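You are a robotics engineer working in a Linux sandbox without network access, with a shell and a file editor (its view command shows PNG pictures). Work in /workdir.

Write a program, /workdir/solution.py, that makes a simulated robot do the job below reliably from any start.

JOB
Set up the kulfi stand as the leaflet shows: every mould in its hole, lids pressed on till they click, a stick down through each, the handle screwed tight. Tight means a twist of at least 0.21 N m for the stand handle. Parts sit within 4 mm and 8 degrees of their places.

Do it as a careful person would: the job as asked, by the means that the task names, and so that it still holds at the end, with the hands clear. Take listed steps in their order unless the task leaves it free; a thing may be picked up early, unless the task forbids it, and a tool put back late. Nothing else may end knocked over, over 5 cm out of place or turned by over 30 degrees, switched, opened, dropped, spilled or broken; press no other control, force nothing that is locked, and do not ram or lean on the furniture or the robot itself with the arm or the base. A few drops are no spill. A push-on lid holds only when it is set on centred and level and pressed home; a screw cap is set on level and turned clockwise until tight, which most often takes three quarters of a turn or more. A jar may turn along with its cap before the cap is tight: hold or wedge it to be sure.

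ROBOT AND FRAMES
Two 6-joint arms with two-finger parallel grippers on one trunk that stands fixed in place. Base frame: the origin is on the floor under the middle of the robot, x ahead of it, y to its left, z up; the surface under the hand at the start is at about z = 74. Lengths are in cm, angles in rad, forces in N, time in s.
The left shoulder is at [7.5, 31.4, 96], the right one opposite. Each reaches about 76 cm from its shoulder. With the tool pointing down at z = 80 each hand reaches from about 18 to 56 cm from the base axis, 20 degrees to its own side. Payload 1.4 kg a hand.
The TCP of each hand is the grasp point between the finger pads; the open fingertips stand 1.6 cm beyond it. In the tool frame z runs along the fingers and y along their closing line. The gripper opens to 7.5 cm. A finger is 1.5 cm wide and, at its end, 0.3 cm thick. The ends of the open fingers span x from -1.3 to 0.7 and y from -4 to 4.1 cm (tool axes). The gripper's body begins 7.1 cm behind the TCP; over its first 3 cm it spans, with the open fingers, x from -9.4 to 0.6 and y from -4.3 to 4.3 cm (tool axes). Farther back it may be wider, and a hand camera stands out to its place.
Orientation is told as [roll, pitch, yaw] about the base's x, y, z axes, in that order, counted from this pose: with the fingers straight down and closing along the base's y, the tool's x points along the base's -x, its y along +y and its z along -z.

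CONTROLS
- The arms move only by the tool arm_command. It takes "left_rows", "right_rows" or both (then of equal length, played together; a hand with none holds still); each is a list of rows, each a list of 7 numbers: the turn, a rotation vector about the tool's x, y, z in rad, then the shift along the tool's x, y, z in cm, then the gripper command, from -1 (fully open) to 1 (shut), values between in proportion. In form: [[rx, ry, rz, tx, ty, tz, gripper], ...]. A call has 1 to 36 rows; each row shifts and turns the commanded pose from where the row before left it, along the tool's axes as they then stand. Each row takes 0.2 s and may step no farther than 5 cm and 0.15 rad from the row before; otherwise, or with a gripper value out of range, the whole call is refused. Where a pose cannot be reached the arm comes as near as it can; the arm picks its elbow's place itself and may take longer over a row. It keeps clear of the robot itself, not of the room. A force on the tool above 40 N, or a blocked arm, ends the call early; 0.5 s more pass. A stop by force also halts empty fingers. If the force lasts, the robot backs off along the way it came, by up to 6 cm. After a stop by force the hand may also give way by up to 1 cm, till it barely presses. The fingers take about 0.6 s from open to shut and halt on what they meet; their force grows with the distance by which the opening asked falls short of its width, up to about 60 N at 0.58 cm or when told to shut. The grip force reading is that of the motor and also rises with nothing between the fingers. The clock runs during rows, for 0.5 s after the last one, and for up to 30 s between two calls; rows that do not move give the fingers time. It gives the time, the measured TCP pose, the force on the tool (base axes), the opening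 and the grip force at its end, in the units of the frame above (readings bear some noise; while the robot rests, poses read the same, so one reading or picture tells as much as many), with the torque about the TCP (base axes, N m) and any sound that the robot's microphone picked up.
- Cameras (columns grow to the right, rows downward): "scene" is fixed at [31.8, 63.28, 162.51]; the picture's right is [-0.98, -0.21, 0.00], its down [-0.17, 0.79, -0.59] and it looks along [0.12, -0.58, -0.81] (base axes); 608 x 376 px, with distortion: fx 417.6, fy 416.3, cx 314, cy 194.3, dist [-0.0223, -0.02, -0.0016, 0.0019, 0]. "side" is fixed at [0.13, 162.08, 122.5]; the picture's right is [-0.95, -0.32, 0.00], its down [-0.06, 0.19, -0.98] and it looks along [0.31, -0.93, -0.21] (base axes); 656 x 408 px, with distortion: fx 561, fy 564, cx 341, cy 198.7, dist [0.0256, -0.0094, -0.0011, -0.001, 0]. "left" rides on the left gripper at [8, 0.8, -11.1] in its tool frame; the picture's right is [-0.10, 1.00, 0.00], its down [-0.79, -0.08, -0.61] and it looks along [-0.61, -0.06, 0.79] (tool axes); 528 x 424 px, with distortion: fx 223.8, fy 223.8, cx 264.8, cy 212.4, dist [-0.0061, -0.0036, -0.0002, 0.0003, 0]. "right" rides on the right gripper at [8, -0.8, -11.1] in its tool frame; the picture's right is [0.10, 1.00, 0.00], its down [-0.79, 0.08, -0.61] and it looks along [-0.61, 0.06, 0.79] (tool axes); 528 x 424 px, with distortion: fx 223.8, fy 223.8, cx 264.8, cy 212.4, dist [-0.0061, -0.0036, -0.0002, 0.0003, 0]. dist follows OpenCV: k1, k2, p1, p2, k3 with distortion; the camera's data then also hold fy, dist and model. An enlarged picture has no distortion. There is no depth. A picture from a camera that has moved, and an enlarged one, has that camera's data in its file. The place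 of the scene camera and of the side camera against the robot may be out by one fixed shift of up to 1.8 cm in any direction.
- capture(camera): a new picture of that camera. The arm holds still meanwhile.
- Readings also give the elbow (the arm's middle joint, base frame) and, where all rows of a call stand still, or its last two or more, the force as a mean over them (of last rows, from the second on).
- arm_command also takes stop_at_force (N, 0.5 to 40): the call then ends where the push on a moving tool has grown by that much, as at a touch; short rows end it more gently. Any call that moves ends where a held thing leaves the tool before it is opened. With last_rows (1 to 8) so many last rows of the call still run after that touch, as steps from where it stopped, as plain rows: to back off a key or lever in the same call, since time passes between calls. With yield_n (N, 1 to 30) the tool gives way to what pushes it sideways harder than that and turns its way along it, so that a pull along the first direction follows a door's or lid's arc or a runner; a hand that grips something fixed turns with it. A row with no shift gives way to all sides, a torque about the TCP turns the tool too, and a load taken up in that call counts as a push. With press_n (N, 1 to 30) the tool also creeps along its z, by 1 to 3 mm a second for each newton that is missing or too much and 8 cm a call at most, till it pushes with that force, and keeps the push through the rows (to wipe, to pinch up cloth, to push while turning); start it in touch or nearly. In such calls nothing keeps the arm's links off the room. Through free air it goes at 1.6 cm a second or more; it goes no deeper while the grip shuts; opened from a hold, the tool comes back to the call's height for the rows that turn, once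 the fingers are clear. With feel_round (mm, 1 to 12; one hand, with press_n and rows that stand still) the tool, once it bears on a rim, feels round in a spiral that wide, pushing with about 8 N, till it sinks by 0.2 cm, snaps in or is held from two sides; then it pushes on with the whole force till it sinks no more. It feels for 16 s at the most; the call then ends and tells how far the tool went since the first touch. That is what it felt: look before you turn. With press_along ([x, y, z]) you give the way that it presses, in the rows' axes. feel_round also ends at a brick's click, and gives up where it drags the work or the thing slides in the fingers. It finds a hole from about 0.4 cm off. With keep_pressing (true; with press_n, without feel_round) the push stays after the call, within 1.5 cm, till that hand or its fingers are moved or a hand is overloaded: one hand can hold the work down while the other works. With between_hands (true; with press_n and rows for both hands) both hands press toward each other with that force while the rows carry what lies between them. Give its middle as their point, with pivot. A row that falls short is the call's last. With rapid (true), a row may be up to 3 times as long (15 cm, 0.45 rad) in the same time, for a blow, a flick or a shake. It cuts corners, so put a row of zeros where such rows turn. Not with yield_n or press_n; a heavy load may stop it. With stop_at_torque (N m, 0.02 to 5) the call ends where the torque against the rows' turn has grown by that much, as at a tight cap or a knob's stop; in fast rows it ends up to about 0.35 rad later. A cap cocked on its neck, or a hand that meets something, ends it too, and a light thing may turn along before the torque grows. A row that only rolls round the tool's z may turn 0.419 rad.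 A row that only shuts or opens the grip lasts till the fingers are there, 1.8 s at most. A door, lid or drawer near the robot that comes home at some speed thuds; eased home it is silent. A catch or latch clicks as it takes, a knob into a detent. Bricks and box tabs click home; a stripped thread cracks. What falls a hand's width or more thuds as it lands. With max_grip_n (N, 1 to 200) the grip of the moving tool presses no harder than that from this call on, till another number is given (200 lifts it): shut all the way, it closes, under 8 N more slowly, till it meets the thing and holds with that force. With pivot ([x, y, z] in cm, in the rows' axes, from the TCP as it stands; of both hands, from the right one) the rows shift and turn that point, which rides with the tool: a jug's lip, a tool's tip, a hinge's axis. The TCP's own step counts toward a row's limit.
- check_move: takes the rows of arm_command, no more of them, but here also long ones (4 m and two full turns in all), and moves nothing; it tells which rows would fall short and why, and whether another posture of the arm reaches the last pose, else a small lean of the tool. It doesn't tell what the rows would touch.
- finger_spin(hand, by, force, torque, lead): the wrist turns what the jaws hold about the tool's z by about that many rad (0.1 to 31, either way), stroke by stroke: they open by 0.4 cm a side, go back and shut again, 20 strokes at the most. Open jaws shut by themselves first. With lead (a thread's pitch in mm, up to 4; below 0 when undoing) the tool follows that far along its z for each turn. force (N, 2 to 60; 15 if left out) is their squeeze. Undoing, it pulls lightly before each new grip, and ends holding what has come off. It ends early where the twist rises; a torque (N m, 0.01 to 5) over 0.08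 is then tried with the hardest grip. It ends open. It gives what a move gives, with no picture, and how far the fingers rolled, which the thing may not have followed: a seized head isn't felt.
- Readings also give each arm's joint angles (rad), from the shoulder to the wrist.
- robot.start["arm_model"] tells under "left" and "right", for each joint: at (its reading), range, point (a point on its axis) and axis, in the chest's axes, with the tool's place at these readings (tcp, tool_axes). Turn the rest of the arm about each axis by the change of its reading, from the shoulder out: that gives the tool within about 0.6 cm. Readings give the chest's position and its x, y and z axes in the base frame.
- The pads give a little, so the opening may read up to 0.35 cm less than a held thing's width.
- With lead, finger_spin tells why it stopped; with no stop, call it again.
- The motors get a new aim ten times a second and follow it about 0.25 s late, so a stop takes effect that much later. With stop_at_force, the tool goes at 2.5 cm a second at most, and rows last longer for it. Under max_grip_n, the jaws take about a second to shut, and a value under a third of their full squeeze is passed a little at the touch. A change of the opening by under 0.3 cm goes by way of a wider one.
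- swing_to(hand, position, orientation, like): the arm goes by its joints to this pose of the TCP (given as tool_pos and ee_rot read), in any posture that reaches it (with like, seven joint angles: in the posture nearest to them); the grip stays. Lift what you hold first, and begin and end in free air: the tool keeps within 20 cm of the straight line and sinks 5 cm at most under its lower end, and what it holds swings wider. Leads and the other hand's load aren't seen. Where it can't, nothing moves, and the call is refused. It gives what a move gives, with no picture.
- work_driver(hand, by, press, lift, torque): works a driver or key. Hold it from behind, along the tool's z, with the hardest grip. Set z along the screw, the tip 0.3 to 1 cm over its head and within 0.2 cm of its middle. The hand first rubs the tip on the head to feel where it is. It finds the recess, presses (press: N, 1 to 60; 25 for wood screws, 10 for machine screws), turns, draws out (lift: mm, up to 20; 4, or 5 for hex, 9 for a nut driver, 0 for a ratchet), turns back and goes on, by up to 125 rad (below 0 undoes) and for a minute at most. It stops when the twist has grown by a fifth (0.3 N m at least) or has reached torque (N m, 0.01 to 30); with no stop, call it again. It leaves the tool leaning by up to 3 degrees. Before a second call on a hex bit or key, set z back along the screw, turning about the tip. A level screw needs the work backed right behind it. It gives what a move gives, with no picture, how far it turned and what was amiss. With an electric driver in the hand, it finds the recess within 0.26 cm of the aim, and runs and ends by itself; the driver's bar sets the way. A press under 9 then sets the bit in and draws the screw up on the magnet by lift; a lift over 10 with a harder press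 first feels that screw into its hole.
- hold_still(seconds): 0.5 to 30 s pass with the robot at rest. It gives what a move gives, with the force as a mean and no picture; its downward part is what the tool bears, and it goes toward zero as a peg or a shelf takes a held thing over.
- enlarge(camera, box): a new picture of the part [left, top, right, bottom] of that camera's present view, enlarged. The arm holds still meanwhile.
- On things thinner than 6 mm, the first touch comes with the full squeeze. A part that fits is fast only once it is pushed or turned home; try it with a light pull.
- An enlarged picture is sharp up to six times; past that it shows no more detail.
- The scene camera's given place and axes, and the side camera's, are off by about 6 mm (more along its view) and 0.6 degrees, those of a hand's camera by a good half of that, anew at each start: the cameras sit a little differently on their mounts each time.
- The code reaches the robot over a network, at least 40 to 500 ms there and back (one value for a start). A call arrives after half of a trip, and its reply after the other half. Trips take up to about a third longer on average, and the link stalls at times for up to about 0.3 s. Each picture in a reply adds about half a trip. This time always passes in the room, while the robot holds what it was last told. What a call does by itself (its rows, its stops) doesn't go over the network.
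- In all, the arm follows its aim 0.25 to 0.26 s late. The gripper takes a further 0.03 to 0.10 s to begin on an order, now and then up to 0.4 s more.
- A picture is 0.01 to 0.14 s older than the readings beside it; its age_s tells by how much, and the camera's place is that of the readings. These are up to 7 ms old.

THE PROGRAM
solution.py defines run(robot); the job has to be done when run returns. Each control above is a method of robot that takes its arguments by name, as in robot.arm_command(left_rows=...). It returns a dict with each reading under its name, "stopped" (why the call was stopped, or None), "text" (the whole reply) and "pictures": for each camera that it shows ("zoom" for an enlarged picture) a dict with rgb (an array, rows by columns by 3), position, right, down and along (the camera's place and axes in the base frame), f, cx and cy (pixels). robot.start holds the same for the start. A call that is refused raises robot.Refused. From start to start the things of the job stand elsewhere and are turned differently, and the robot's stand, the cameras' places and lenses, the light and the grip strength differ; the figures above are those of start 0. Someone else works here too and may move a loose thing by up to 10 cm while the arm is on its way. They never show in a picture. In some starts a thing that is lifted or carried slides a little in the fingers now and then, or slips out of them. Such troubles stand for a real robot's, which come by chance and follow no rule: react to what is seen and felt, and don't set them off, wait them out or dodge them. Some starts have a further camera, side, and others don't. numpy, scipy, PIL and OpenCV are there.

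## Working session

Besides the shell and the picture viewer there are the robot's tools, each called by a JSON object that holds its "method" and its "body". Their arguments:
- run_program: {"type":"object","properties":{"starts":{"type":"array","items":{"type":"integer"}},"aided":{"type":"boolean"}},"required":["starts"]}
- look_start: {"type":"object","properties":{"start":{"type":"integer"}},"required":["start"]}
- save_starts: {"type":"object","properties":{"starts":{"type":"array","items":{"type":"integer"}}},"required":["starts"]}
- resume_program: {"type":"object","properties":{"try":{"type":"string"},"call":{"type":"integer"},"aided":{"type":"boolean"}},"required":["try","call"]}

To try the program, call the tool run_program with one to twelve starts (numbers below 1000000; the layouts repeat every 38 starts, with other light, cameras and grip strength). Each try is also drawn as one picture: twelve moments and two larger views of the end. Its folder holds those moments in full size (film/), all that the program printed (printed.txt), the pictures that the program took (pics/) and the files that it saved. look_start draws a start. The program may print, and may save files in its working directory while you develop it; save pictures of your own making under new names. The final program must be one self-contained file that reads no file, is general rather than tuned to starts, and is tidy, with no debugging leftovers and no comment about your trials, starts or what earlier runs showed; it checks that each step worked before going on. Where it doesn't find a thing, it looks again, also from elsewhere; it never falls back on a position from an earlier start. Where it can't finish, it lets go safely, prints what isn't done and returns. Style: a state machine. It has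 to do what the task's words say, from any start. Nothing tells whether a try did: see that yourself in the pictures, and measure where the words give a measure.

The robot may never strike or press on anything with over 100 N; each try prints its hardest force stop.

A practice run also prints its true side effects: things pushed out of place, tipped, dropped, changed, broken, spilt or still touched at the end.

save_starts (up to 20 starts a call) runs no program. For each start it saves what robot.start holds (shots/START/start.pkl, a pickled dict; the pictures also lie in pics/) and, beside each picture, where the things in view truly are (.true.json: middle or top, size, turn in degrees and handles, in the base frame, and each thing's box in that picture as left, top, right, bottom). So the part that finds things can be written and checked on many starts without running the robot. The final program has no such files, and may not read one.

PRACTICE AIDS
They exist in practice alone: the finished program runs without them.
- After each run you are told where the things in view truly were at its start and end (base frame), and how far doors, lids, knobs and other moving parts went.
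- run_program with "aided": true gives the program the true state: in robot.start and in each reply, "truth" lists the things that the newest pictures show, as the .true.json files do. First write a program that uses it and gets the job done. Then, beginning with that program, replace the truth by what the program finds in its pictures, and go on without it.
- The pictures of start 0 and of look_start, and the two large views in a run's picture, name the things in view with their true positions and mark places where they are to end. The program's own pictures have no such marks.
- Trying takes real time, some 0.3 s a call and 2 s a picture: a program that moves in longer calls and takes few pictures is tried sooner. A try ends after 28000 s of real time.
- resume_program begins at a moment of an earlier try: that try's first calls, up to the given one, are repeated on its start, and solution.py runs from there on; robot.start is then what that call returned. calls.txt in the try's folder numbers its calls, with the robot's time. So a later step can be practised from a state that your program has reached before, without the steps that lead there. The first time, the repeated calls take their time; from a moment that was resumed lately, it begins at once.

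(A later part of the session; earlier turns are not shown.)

```bash
cd /workdir; sed -n 260,470p src/h_job.py; cat dev/drop.py; cat dev/build.py; cat dev/s1.py; cat dev/cover.py
```

```text
    def press_home(self):
        hand, q = self.hand, self.hand.q.copy()
        for newtons in (8, 14, 20):
            hand.press(q, newtons)
            log('   press', newtons, self.part.p - self.mouth.p, hand.force)
            if self.clicked():
                hand.press(q, 1.0)
                return "release"
        raise Trouble("the lid does not click")

    def release(self):
        self.part.mouth = self.mouth
        let_go(self.world, self.hand, self.part.upright_at(self.mouth.seat))
        return "inspect"

    def inspect(self):
        """Sees whether the part that was let go sits in its place."""
        part, mouth = self.part, self.mouth
        self.look_at_stand(mouth, mouth.p, [Guess(0.1, 0.1, 0.03), Guess(0.5, 0.5, 0.1)])
        log('seated', part.kind, part.p - mouth.seat, 'miss %.2f tilt %.1f support %.2f' % (mouth.miss(part), np.degrees(part.pose.tilt), part.support))
        if not mouth.holds(part):
            raise Trouble(f"the {part.kind} does not sit in its place")
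        self.mouth, self.failures = None, 0
        return "choose"

    def knob(self):
        """The left hand's frame on the handle's knob, with the wrist wound back for a stroke."""
        return self.left.stance(self.part.point(KNOB_FOOT + 0.2), 0.0, WOUND_BACK)

    def reach_knob(self):
        self.hand, self.part = self.left, self.world.one("handle")
        self.watch(self.right)
        self.hand.opening = GRASPS["handle"].opening
        travel(self.world, self.hand, self.knob().moved(UP * 3.4))
        return "screw"

    def screw(self):
        """One stroke. The hand pushes down meanwhile, so that the table keeps the stand from turning along."""
        hand, handle, grasp = self.hand, self.part, GRASPS["handle"]
        self.strokes += 1
        if self.strokes > MOST_STROKES:
            return "clear_off"
        self.world.loosen(self.assembly(), shift=0.15, spin=0.04)
        self.look_at_stand(handle.mouth, handle.p, [Guess(0.03, 0.1, 0.006)])
        gap = handle.p[2] - self.world.one("plate").point(HUB_TOP)[2]
        if hand.settle(self.knob()) > 0.5:
            raise Trouble("the fingers did not get down to the knob")
        hand.grip(0.0, 50)
        if abs(hand.width - grasp.width) > 0.5:
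            raise Trouble("the fingers did not close on the knob")
        start, end = hand.q[5], hand.limits[5, 0] + 0.35
        hand.press(hand.q, 15 if self.strokes > 1 else 4)
        reply = hand.roll(start - end, 0.4 if gap > 0.25 else 0.15, stop_at_torque=0.15)
        log('stroke', self.strokes, 'gap %.2f' % gap, hand.q[5].round(2), hand.width, hand.force, hand.torque)
        if reply["stopped"] or hand.torque[2] > 0.2:
            self.twist = self.draw_tight(end - 0.15)
        hand.play([hand.reading], step=0.8)
        hand.grip(grasp.opening)
        if self.twist >= TWIST_ENOUGH:
            withdraw(hand, 5.0)
            return "check"
        hand.roll(hand.q[5] - start, 0.41)
        return "screw"

    def draw_tight(self, end):
        """Turns on in small steps under a hard push, and gives the twist that the thread has borne."""
        hand, twists = self.hand, [0.0]
        hand.press(hand.q, 26)
        while len(twists) < 14 and hand.q[5] > end and twists[-1] < TWIST_AIM:
            hand.roll(0.05, 0.03)
            twists.append(hand.torque[2])
            log('   tight', hand.q[5].round(3), hand.force, hand.torque)
            if len(twists) > 4 and max(twists) < 0.13:
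                break
        return twists[-1]

    def check(self):
        """Looks the finished stand over, with both hands clear of it."""
        world, group = self.world, self.assembly()
        self.watch(self.left)
        world.loosen(group, shift=0.2, spin=0.05)
        world.loosen([self.part], rise=0.1)
        views = world.pictures([self.left, self.right], self.stand.p + drum(0, 17, 9.5))
        world.fit(views)
        if mean_support(group) < SEEN:
            regain(world, views, group, 3.0)
        for part in group[1:]:
            level = world.one("plate").point(HUB_TOP)[2] if part.kind == "handle" else part.mouth.seat[2]
            log('final', part.kind, 'miss %.2f dz %.2f tilt %.1f support %.2f (%d)' % (part.mouth.miss(part), part.p[2] - level, np.degrees(part.pose.tilt), part.support, part.shown))
            if part.shown > 20 and part.support < FAINT or not part.mouth.holds(part, level):
                print(f"not sure that a {part.kind} sits in its place")
        print(f"the stand is set up; the handle bore a twist of {self.twist:.2f} N m")
        return "done"

    # -- when a step has not worked

    def free_hand(self):
        """Brings the working hand up and clear, and open unless it carries something or has shut on nothing."""
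        hand = self.hand
        hand.play([hand.reading], step=0.8)
        if hand.load:
            withdraw(hand, max(self.mouth.p[2] + 2.0 - self.part.p[2], 0.0) if self.mouth else 0.0)
        else:
            hand.grip(max(hand.opening, GRASPS[self.part.kind].release) if hand.width > 0.2 else 0.0)
            withdraw(hand, np.clip(TABLE + 21 - hand.frame().p[2], 0.0, 4.0))

    def recover(self):
        """Goes on with a load that is still held; otherwise has the part looked for."""
        hand, part = self.hand, self.part
        if hand:
            self.free_hand()
        if hand and hand.load:
            return self.onward()
        if not self.stand:
            self.world.drop(part)
            return "survey"
        if part.mouth or part is self.stand:
            return "inspect" if self.mouth else "choose"
        return "search"

    def find_stand(self):
        world, hand = self.world, self.hand.partner
        self.free_hand()
        self.watcher = None
        for aside in np.roll([0, 20, -20], self.failures - 1):
            if look_from(world, hand, self.stand.p, 20.0, 99.0, 25, [aside]):
                if regain(world, world.pictures([hand]), self.assembly(), 12.0):
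                    break
        self.watch(hand)
        return "recover"

    def search(self):
        """Looks for a missing part where it was last, then all over the table; it may also have dropped into place."""
        world, lost = self.world, self.part
        world.drop(lost)
        mouths = self.free_mouths(lost.kind)
        likely = [lost.upright_at(mouth.seat + UP * rise) for mouth in mouths
                  for rise in np.arange(0.0, min(FITS[lost.kind].depth, 3.0) if mouth == self.mouth else 0.1, 0.7)]
        for place in [at_height(lost.p, TABLE), *sorted(SEARCH_PLACES, key=lambda place: length(place - lost.p))]:
            self.hand = self.left if place[1] > self.stand.p[1] else self.right
            self.watch(self.hand.partner)
            if not look_from(world, self.hand, place, 14.0, 96.0, 18, np.roll([0, 25, -25, 50, -50], 1 - self.failures)):
                continue
            views = world.pictures(world.hands)
            world.loosen(self.assembly(), shift=0.2, spin=0.03)
            world.fit(views)
            views = sorted(views, key=lambda view: view.eye is not self.hand)
            found = sighting(world, views[0], views, lost.kind, place, likely)
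            if found:
                self.part, self.mouth = found, None
                if found.kind != "lid" or self.clicked():
                    found.mouth = next((mouth for mouth in mouths if mouth.holds(found)), None)
                log('found', found.kind, found.p, found.pose.axis, 'seated' * bool(found.mouth))
                return "choose"
        raise Trouble(f"a {lost.kind} is nowhere to be seen")

    def pick_fallen(self):
        park(self.world, self.hand.partner)
        self.watcher = None
        return self.take_up(lambda: hold_on(self.part, *self.hold), 5.0, 5.0, [Guess(0.15, 0.05, 0.03), Guess(0.7, 0.2, 0.1)])

    def set_down(self):
        """Sets a part that was taken up askew down in a better way."""
        world, hand, part = self.world, self.hand, self.part
        if self.failures > PATIENCE:
            return "put_back"
        self.failures += 1
        pose, frame = berth(world, hand, rights(part.kind, self.hold))
        log('berth', pose.p, pose.axis)
        travel(world, hand, frame.moved(UP * 4.0))
        self.look([hand], part.box(1.0), hand.frame().p, slides(part, 0.15))
        frame = frame_for(hand, frame.R, pose.p, pose.axis)
        hand.lower(frame, 0.3, 0.6)
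        hand.go(frame.moved(-UP * 0.2), step=0.3, rest=1)
        let_go(world, hand, Pose(at_height(part.p, pose.p[2]), pose.R))
        return "choose"

    def put_back(self):
        """Sets a load that could not be placed down where it came from."""
        world, hand = self.world, self.hand
        if hand:
            self.free_hand()
        if hand and hand.load:
            frame = frame_for(hand, self.taken.R, self.origin.p, self.origin.axis)
            travel(world, hand, frame.moved(UP * GRASPS[hand.load.kind].lift))
            hand.go(frame, step=0.5, rest=1)
            let_go(world, hand, self.origin)
        return "clear_off"

    def clear_off(self):
        self.failures = PATIENCE
        for hand in (self.left, self.right):
            hand.grip(0.0 if hand.load else max(hand.opening, 5.0))
            point, pitch, _ = LOOKOUTS[hand.side][0]
            travel(self.world, hand, hand.stance(point, np.radians(pitch)))
        return "report"

    def report(self):
        left = [f"{TRAITS[kind].count - sum(body.mouth is not None for body in self.world.of_kind(kind))} {kind}"
                for kind in FITS]
        print("not done: the handle is not tight; still to be placed:", ", ".join(left))
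        return "done"


def run(robot):
    job, state = Job(robot), "survey"
    while state != "done":
        state = job.step(state)
# practice only: a short job (two holes) in which loads are let fall on the way, to exercise the recovery states
FITS['mould'] = FITS['mould']._replace(mouths=FITS['mould'].mouths[[0, 3]])
STOP = 'reach_knob'
CHANCE = {'plate': 0.25, 'mould': 0.9, 'lid': 0.9, 'stick': 0.9, 'handle': 0.9}
D = {}
_travel = travel
def travel(world, hand, frame):
    if not D:
        D['rng'] = np.random.default_rng(int(abs(hand.robot.start['left_tool_pos'][0]) * 1000) + SEED); D['todo'] = {k for k, p in CHANCE.items() if D['rng'].random() < p}
    if hand.load and hand.load.kind in D['todo'] and D.get('state') == 'aim':
        D['todo'].discard(hand.load.kind); D['arm'] = hand
    _travel(world, hand, frame)
def _arm_command(s, **k):
    call = Spy.__getattr__(s, 'arm_command'); hand = D.pop('arm', None) if D else None
    if not hand: return call(**k)
    key = hand.side + '_rows'; rows = k[key]; n = int(D['rng'].integers(1, max(len(rows) - 3, 2)))
    g = 1 - 2 * min(GRASPS[hand.load.kind].width + 1.5, 7.5) / OPEN
    call(**{key: rows[:n] + [r[:6] + [g] for r in rows[n:n + 2]]})
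    r = call(**{key: [[0.0] * 6 + [1.0]] * 3}); log('DEV DROP', hand.load.kind, n, len(rows))
    return dict(r, stopped='dev drop')
Spy.arm_command = _arm_command
_step = Job.step
def step(self, state):
    if D: D['state'] = state
    if state == 'put_back' and self.stand and not self.hand.load and self.part.kind in ('mould', 'lid', 'stick'):
        log('DEV GIVE UP', self.part.kind); print('gave up on', self.part.kind); self.failures = 0; self.world.drop(self.part); return 'choose'
    return _step(self, state)
Job.step = step
PATIENCE = 4
SEED = 0
import sys,glob,base64,re
# usage: build.py [resume=ckfile] [stop=state] [final] extra.py ...
A=sys.argv[1:]; opt=dict(a.split('=') for a in A if '=' in a); extra=[a for a in A if a.endswith('.py')]
src=''.join(open(f).read() for f in sorted(glob.glob('/workdir/src/[a-z]_*.py')))
if 'final' in A:
    src=''.join(l for l in src.splitlines(True) if not re.match(r'\s*log\(',l) and '# DEV' not in l)
else:
    ck=base64.b64encode(open(opt['resume'],'rb').read()).decode() if 'resume' in opt else None
    src+='\n'+open('/workdir/dev/harness.py').read()+'\nRESUME=%r\nSTOP=%r\nSTATE=%r\n'%(ck,opt.get('stop'),opt.get('state'))+open('/workdir/dev/drive.py').read()
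    for f in extra: src+='\n'+open('/workdir/dev/'+f).read()
open('/workdir/solution.py','w').write(src.rstrip()+'\n')
compile(src,'s','exec'); print(len(src.split('\n')),'lines')
# replays the looks of the recorded searches: s1.py run [first-looks-only]
import sys,os,glob,io,time; sys.path.insert(0,'/workdir/dev')
from replay import *
os.makedirs('/tmp/s1',exist_ok=True); os.chdir('/tmp/s1')
exec(source('harness.py'))
World.fit=_fit
LINES=[]
def log(*a): LINES.append(' '.join(map(str,a)))
class End(Exception): pass
class Refused(Exception): pass
class Strict:
    class Refused(Exception): pass
    def __init__(s,d): s.C=load_calls(d); s.start=s.C[0][2]; s.n=0; s.t=0
    def nxt(s):
        j=s.n+1
        while j<len(s.C) and s.C[j][0] not in('capture','enlarge'): j+=1
        if j>s.last: raise End
        return j
    def arm_command(s,**k):
        j=s.nxt()-1
        while s.C[j][0] in('capture','enlarge'): j-=1
        return s.C[j][2]
    def capture(s,**k):
        s.n=s.nxt(); return with_rgb(s.C[s.n][2])
    enlarge=capture
def searches(run,most=99):
    d='/workdir/runs/'+run; r=Strict(d); SPY[:]=[r]; cks=sorted(glob.glob(d+'/ck/*.pkl'))
    for i,f in enumerate(cks):
        if not f.endswith('_search.pkl'): continue
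        job,state,r.n=_U(open(f,'rb')).load(); r.last=min([int(os.path.basename(g)[:4]) for g in cks if int(os.path.basename(g)[:4])>r.n],default=9999)
        yield r,job
if __name__=='__main__':
    _fa=sighting; V='v' in sys.argv
    def sighting(world,wide,views,kind,place,*a,**k):
        before=world.snapshot(); LINES.clear(); t=time.time(); S=sorted(_fa(world,wide,views,kind,place,*a,**k),key=lambda s:-s[0]); top=[]
        for sc,p in S:
            if p and all(length(p.carry(SHAPES[kind].middle)-q.carry(SHAPES[kind].middle))>2.5 or p.axis@q.axis<0.8 and not(kind=='stick' and p.axis@q.axis<-0.8) for _,q in top): top.append((sc,p))
        print(run[9:],r.n,kind,place[:2].round(),' | '.join('%.2f %s%s'%(sc,p.carry(SHAPES[kind].middle).round(1),p.axis.round(1)+0) if i<2 else '%.2f'%sc for i,(sc,p) in enumerate(top[:3])),'%.0fs'%(time.time()-t),flush=True)
        if V: print('\n'.join(LINES))
        world.aim(views); cv2.imwrite('%s_%d.jpg'%(run[9:],r.n),np.hstack([overlay(world,v,[Body(kind,top[0][1])] if top else None,2) for v in views])[...,::-1])
        world.restore(before); count[0]+=1
        if count[0]>=MOST: raise End
    MOST=int(os.environ.get('MOST',1)); ONLY=os.environ.get('KIND')
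    for run in [a for a in sys.argv[1:] if a!='v']:
        seen=set()
        for r,job in searches(run):
            if ONLY and job.part.kind!=ONLY or (job.part.kind in seen and not os.environ.get('ALL')): continue
            count=[0]; seen.add(job.part.kind)
            try: job.search()
            except (End,Trouble): pass
import sys,os,pickle,time; sys.path.insert(0,'/workdir/dev')
from replay import *
s=int(sys.argv[1]); kind=sys.argv[2]; N=int(sys.argv[3])
def log(*a): pass
exec(source())
np.set_printoptions(precision=1,suppress=True,linewidth=200)
robot=Loose(f'/workdir/runs/010_start{s}')
def setup():
    job=Job(robot); B,E,T=pickle.load(open(f'/tmp/mock/{s}.pkl','rb'))
    for k,p,R in B: job.world.add(Body(k,Pose(p,R)),[0.1]*3+[0.01]*3)
    for h,e,t in zip(job.world.hands,E,T): h.errors=e; h.tips=Pose(*t)
    w=job.world; job.stand=w.one('stand'); job.stand.pose=Pose(job.work_place())
    while True:
        k=job.due()
        if k==kind and len(job.waiting(k))<=(3 if k!='handle' else 1): break
        p=min(job.waiting(k),key=lambda b:b.p[0]); m=job.free_mouths(k)[0]; p.pose=Pose(m.seat); p.mouth=m
    return job
job=setup(); w=job.world; part=job.waiting(kind)[0]; rng=np.random.default_rng(1); ok=0; n=0
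while n<N:
    spot=np.array([rng.uniform(30,54),rng.uniform(*{"handle":(-25,20)}.get(kind,(-5,42))),0]); spot[2]=w.floor_at(spot); a=rng.uniform(-np.pi,np.pi)
    part.holder=part.in_hand=None; job.left.load=job.right.load=None
    part.pose=Pose(spot,turn_by(UP*a))@LYING[kind]
    axis=part.point(np.linspace(0,part.shape.top,9)[:,None])
    if np.ptp(w.floor_at(axis))>0 or w.clearance(axis,[part])<TRAITS[kind].radius or length(flat(spot-job.stand.p))<11 and spot[2]<76: continue
    n+=1; t=time.time(); job.part=part; out='%s a=%4.0f '%(spot,np.degrees(a))
    for rep in range(3):
        if not job.plan_fallen(): out+='NO HOLD'; break
        h=job.hand; f=hold_on(part,*job.hold); h.q=h.joints(f); part.in_hand=f.inverse()@part.pose; h.load=part; part.holder=h
        out+='%s %s '%(h.side[0],np.degrees(job.hold))
        try:
            if job.onward()=='aim':
                seat=job.mouth.p-UP*job.depth(); hold=part.in_hand.inverse().p[2]
                options=[(0.4*abs(turn),frame_for(h,h.stance(seat,0.0,turn).R,seat)) for turn in np.radians(np.arange(-180,180,10))]
                f=roomiest(w,h,options,GRASPS[kind].release,[part,job.mouth.base],job.cruise()-seat[2]-hold)
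                out+='aim room %.1f q %s'%(room_for(w,f.carry(hand_points(h,2.4)),[part,job.mouth.base]),h.joints(f)); ok+=1; break
            pose,f=berth(w,h,rights(kind,job.hold)); out+='-> berth %s tilt %.0f | '%(pose.p,np.degrees(pose.tilt))
            part.pose=pose; part.holder=part.in_hand=h.load=None
            if not part.fallen: ok+=1; break
        except Trouble as e: out+='FAIL '+str(e); break
    print(out,'%.1fs'%(time.time()-t),flush=True)
print(kind,ok,'/',n)
```

```bash
cd /workdir; sed -i "s#glob.glob('/workdir/src/\[a-z\]_\*.py')#glob.glob(opt.get('src','/workdir/src')+'/[a-z]_*.py')#" dev/build.py; python dev/build.py final src=/tmp/src_026; grep -n "log(" solution.py | head; python -m pyflakes solution.py 2>&1 | head; cat dev/harness.py; cat dev/drive.py; cat dev/mock.py | head -80
```

```text
1733 lines
python3.13: No module named pyflakes


# ======== development harness ========
import pickle as _pk, time as _tm, os as _os
np.set_printoptions(precision=2, suppress=True, linewidth=220)
class Spy:
    def __init__(s, robot):
        s._r = robot; s.start = robot.start; s.Refused = robot.Refused; s.n = 0; s.truth = robot.start.get('truth'); s.t = 0
        s.f = open('calls.pkl', 'wb'); s._save('start', {}, robot.start)
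    def _save(s, name, k, r):
        q = dict(r)
        if name != 'start': q['pictures'] = {c: {a: b for a, b in p.items() if a != 'rgb'} for c, p in r.get('pictures', {}).items()}
        _pk.dump((name, k, q), s.f); s.f.flush()
    def __getattr__(s, name):
        def call(**k):
            r = getattr(s._r, name)(**k); s.n += 1; s._save(name, k, r); s.truth = r.get('truth', s.truth); s.t = r.get('time', s.t)
            extra = [l for l in r['text'].split('\n') if not l.startswith(('left_', 'right_', 'time', 'chest', 'left joints allow', 'right joints allow'))] if name not in ('enlarge', 'capture') else []
            if r.get('stopped') or extra: log('   [%s] stopped=%s %s' % (name, r.get('stopped'), extra))
            return r
        return call
_LOG = []; SPY = []
def log(*a):
    if not _LOG: _LOG.append(open('log.txt', 'w'))
    print('%4d %6.1f' % ((SPY[0].n, SPY[0].t) if SPY else (0, 0)), *a, file=_LOG[0], flush=True)
def overlay(world, view, bodies=None, scale=1):
    im = cv2.resize(view.rgb, None, fx=scale, fy=scale, interpolation=cv2.INTER_CUBIC)
    m = view.marks(world.bodies if bodies is None else bodies, world.blockers())
    for u in m.uv:
        x, y = np.round((u + .5) * scale - .5).astype(int); im[max(y - (scale > 1), 0):y + 1, max(x - (scale > 1), 0):x + 1] = (255, 0, 0)
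    return im
_fit = World.fit
def _fit_spy(self, views, bodies=None, **k):
    _fit(self, views, bodies, **k)
    if SPY:
        _os.makedirs('ov', exist_ok=True)
        cv2.imwrite('ov/%04d.jpg' % SPY[0].n, np.hstack([overlay(self, v, bodies)[:424, :, ::-1] for v in views]), [cv2.IMWRITE_JPEG_QUALITY, 88, cv2.IMWRITE_JPEG_SAMPLING_FACTOR, cv2.IMWRITE_JPEG_SAMPLING_FACTOR_444])
World.fit = _fit_spy

class _P(_pk.Pickler):
    def persistent_id(s, o):
        if isinstance(o, Spy): return ('robot',)
        if isinstance(o, Shape): return ('shape', [k for k, v in SHAPES.items() if v is o][0])
        if isinstance(o, type) and o.__name__ in ('Job', 'Hand', 'World', 'Body', 'Pose', 'View', 'Mouth'): return ('class', o.__name__)
        if isinstance(o, dict) and 'pictures' in o: return ('dict', {k: v for k, v in o.items() if k != 'pictures'})
        if isinstance(o, np.ndarray) and o.ndim == 3 and o.size > 1e5: return ('none',)
    def reducer_override(s, o):
        if type(o).__name__ in ('Job', 'Hand', 'World', 'Body', 'Pose', 'View'): return (type(o), (), dict(o.__dict__)) if False else (object.__new__, (type(o),), dict(o.__dict__))
        return NotImplemented
class _U(_pk.Unpickler):
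    def persistent_load(s, t):
        return {'robot': lambda: SPY[0], 'shape': lambda: SHAPES[t[1]], 'class': lambda: globals()[t[1]], 'dict': lambda: t[1], 'none': lambda: None}[t[0]]()
def checkpoint(job, state):
    _os.makedirs('ck', exist_ok=True)
    with open('ck/%04d_%s.pkl' % (SPY[0].n, state), 'wb') as f: _P(f).dump((job, state, SPY[0].n))
    log('== STATE', state)
def run(robot):
    import traceback, io, base64
    robot = Spy(robot); SPY.append(robot)
    if RESUME:
        job, state, robot.n = _U(io.BytesIO(base64.b64decode(RESUME))).load(); state = STATE or state
    else:
        job, state = Job(robot), 'survey'
    try:
        while state != 'done' and state != STOP:
            checkpoint(job, state)
            state = job.step(state) if hasattr(job, 'step') else getattr(job, state)()
        checkpoint(job, state)
    except Exception:
        log(traceback.format_exc()); print(traceback.format_exc()[-600:])
# offline kinematic mock: real survey replay, then a perfect robot and blind vision
import sys,json,os,pickle; sys.path.insert(0,'/workdir/dev')
from replay import *
os.makedirs('/tmp/mock',exist_ok=True); os.chdir('/tmp/mock')
A=sys.argv[1:]; s=int(A[0]); V='v' in A
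exec(source('harness.py',*[a for a in A if a.endswith('.py')]))
def log(*a):
    if V and 'settle' not in str(a[0]) and 'look' not in str(a[0]): print('%4d %5.0f'%(M.n,M.t),*a)
class Mock:
    n=0;t=0;pics=0
    class Refused(Exception): pass
    def reply(s,text=''):
        r={'stopped':None,'text':text,'time':s.t}
        for h in (job.left,job.right):
            p=s.cmd[h.side]; q=np.zeros(7); q[Hand.JOINTS]=h.solve(p,lambda q:h.forward(q)[0])[0]; q[6]=(q[6]+np.pi)%(2*np.pi)-np.pi
            r.update({h.side+'_tool_pos':p.p,h.side+'_ee_rot':Rotation.from_matrix(p.R@TOOL_DOWN.T).as_euler('xyz'),h.side+'_joint angles':q,h.side+'_gripper_width':s.w[h.side],h.side+'_contact_force':[0,0,0],h.side+'_mean force':[0,0,0],h.side+'_ft_torque':[0,0,0.5*(job.strokes>10)],h.side+'_grip_force':0})
        return r
    def arm_command(s,**k):
        s.n+=1; s.t+=0.65
        for side in ('left','right'):
            for row in k.get(side+'_rows',[]):
                assert length(row[3:6])<=5 and length(row[:3])<=0.15 or (length(row[:2])<1e-9 and abs(row[2])<0.419),row
                if job_state[0]!='press_home' and not (job_state[0]=='screw' and row[6]==1 and length(row[3:6])>1e-6): s.cmd[side]=s.cmd[side]@Pose(row[3:6],turn_by(row[:3]))
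                s.t+=0.2
                s.w[side]=GRASPS[job.part.kind].width-0.1 if row[6]==1 else (1-row[6])*OPEN/2
        return s.reply('heard: snap' if job_state[0]=='press_home' else '')
    def finger_spin(s,**k): s.n+=1; return s.reply('the twist reached')
    def capture(s,camera,box=None):
        s.n+=1; s.pics+=1; h=getattr(job,camera); c=s.cmd[camera]@h.mount
        p=dict(s.start['pictures'][camera],position=c.p,right=c.R[:,0],down=c.R[:,1],along=c.R[:,2]); return {'pictures':{camera:p,'zoom':p}}
    enlarge=capture
M=Mock(); robot=Loose(f'/workdir/runs/010_start{s}'); M.start=robot.start
job=Job(robot); cache=f'/tmp/mock/{s}.pkl'
if os.path.exists(cache):
    B,E,T=pickle.load(open(cache,'rb'))
    for k,p,R in B: job.world.add(Body(k,Pose(p,R)),[0.1]*3+[0.01]*3)
    for h,e,t in zip(job.world.hands,E,T): h.errors=e; h.tips=Pose(*t)
else:
    job.survey(); pickle.dump(([(b.kind,b.p,b.pose.R) for b in job.world.bodies],[h.errors for h in job.world.hands],[(h.tips.p,h.tips.R) for h in job.world.hands]),open(cache,'wb'))
def fit(self,views,bodies=None,**k):
    for b in self.bodies: b.support,b.shown=0.9,50
World.fit=World.judge=fit
M.cmd={h.side:h.command for h in (job.left,job.right)}; M.w={'left':7.5,'right':7.5}; job.left.robot=job.right.robot=job.robot=M
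SPY.append(M); M.truth=[]
state='choose'; job_state=[state]
while state!='done':
    job_state[0]=state; log("== STATE",state); state=job.step(state)
print(s,'calls',M.n,'pics',M.pics,'time',round(M.t),'due',job.due())
```

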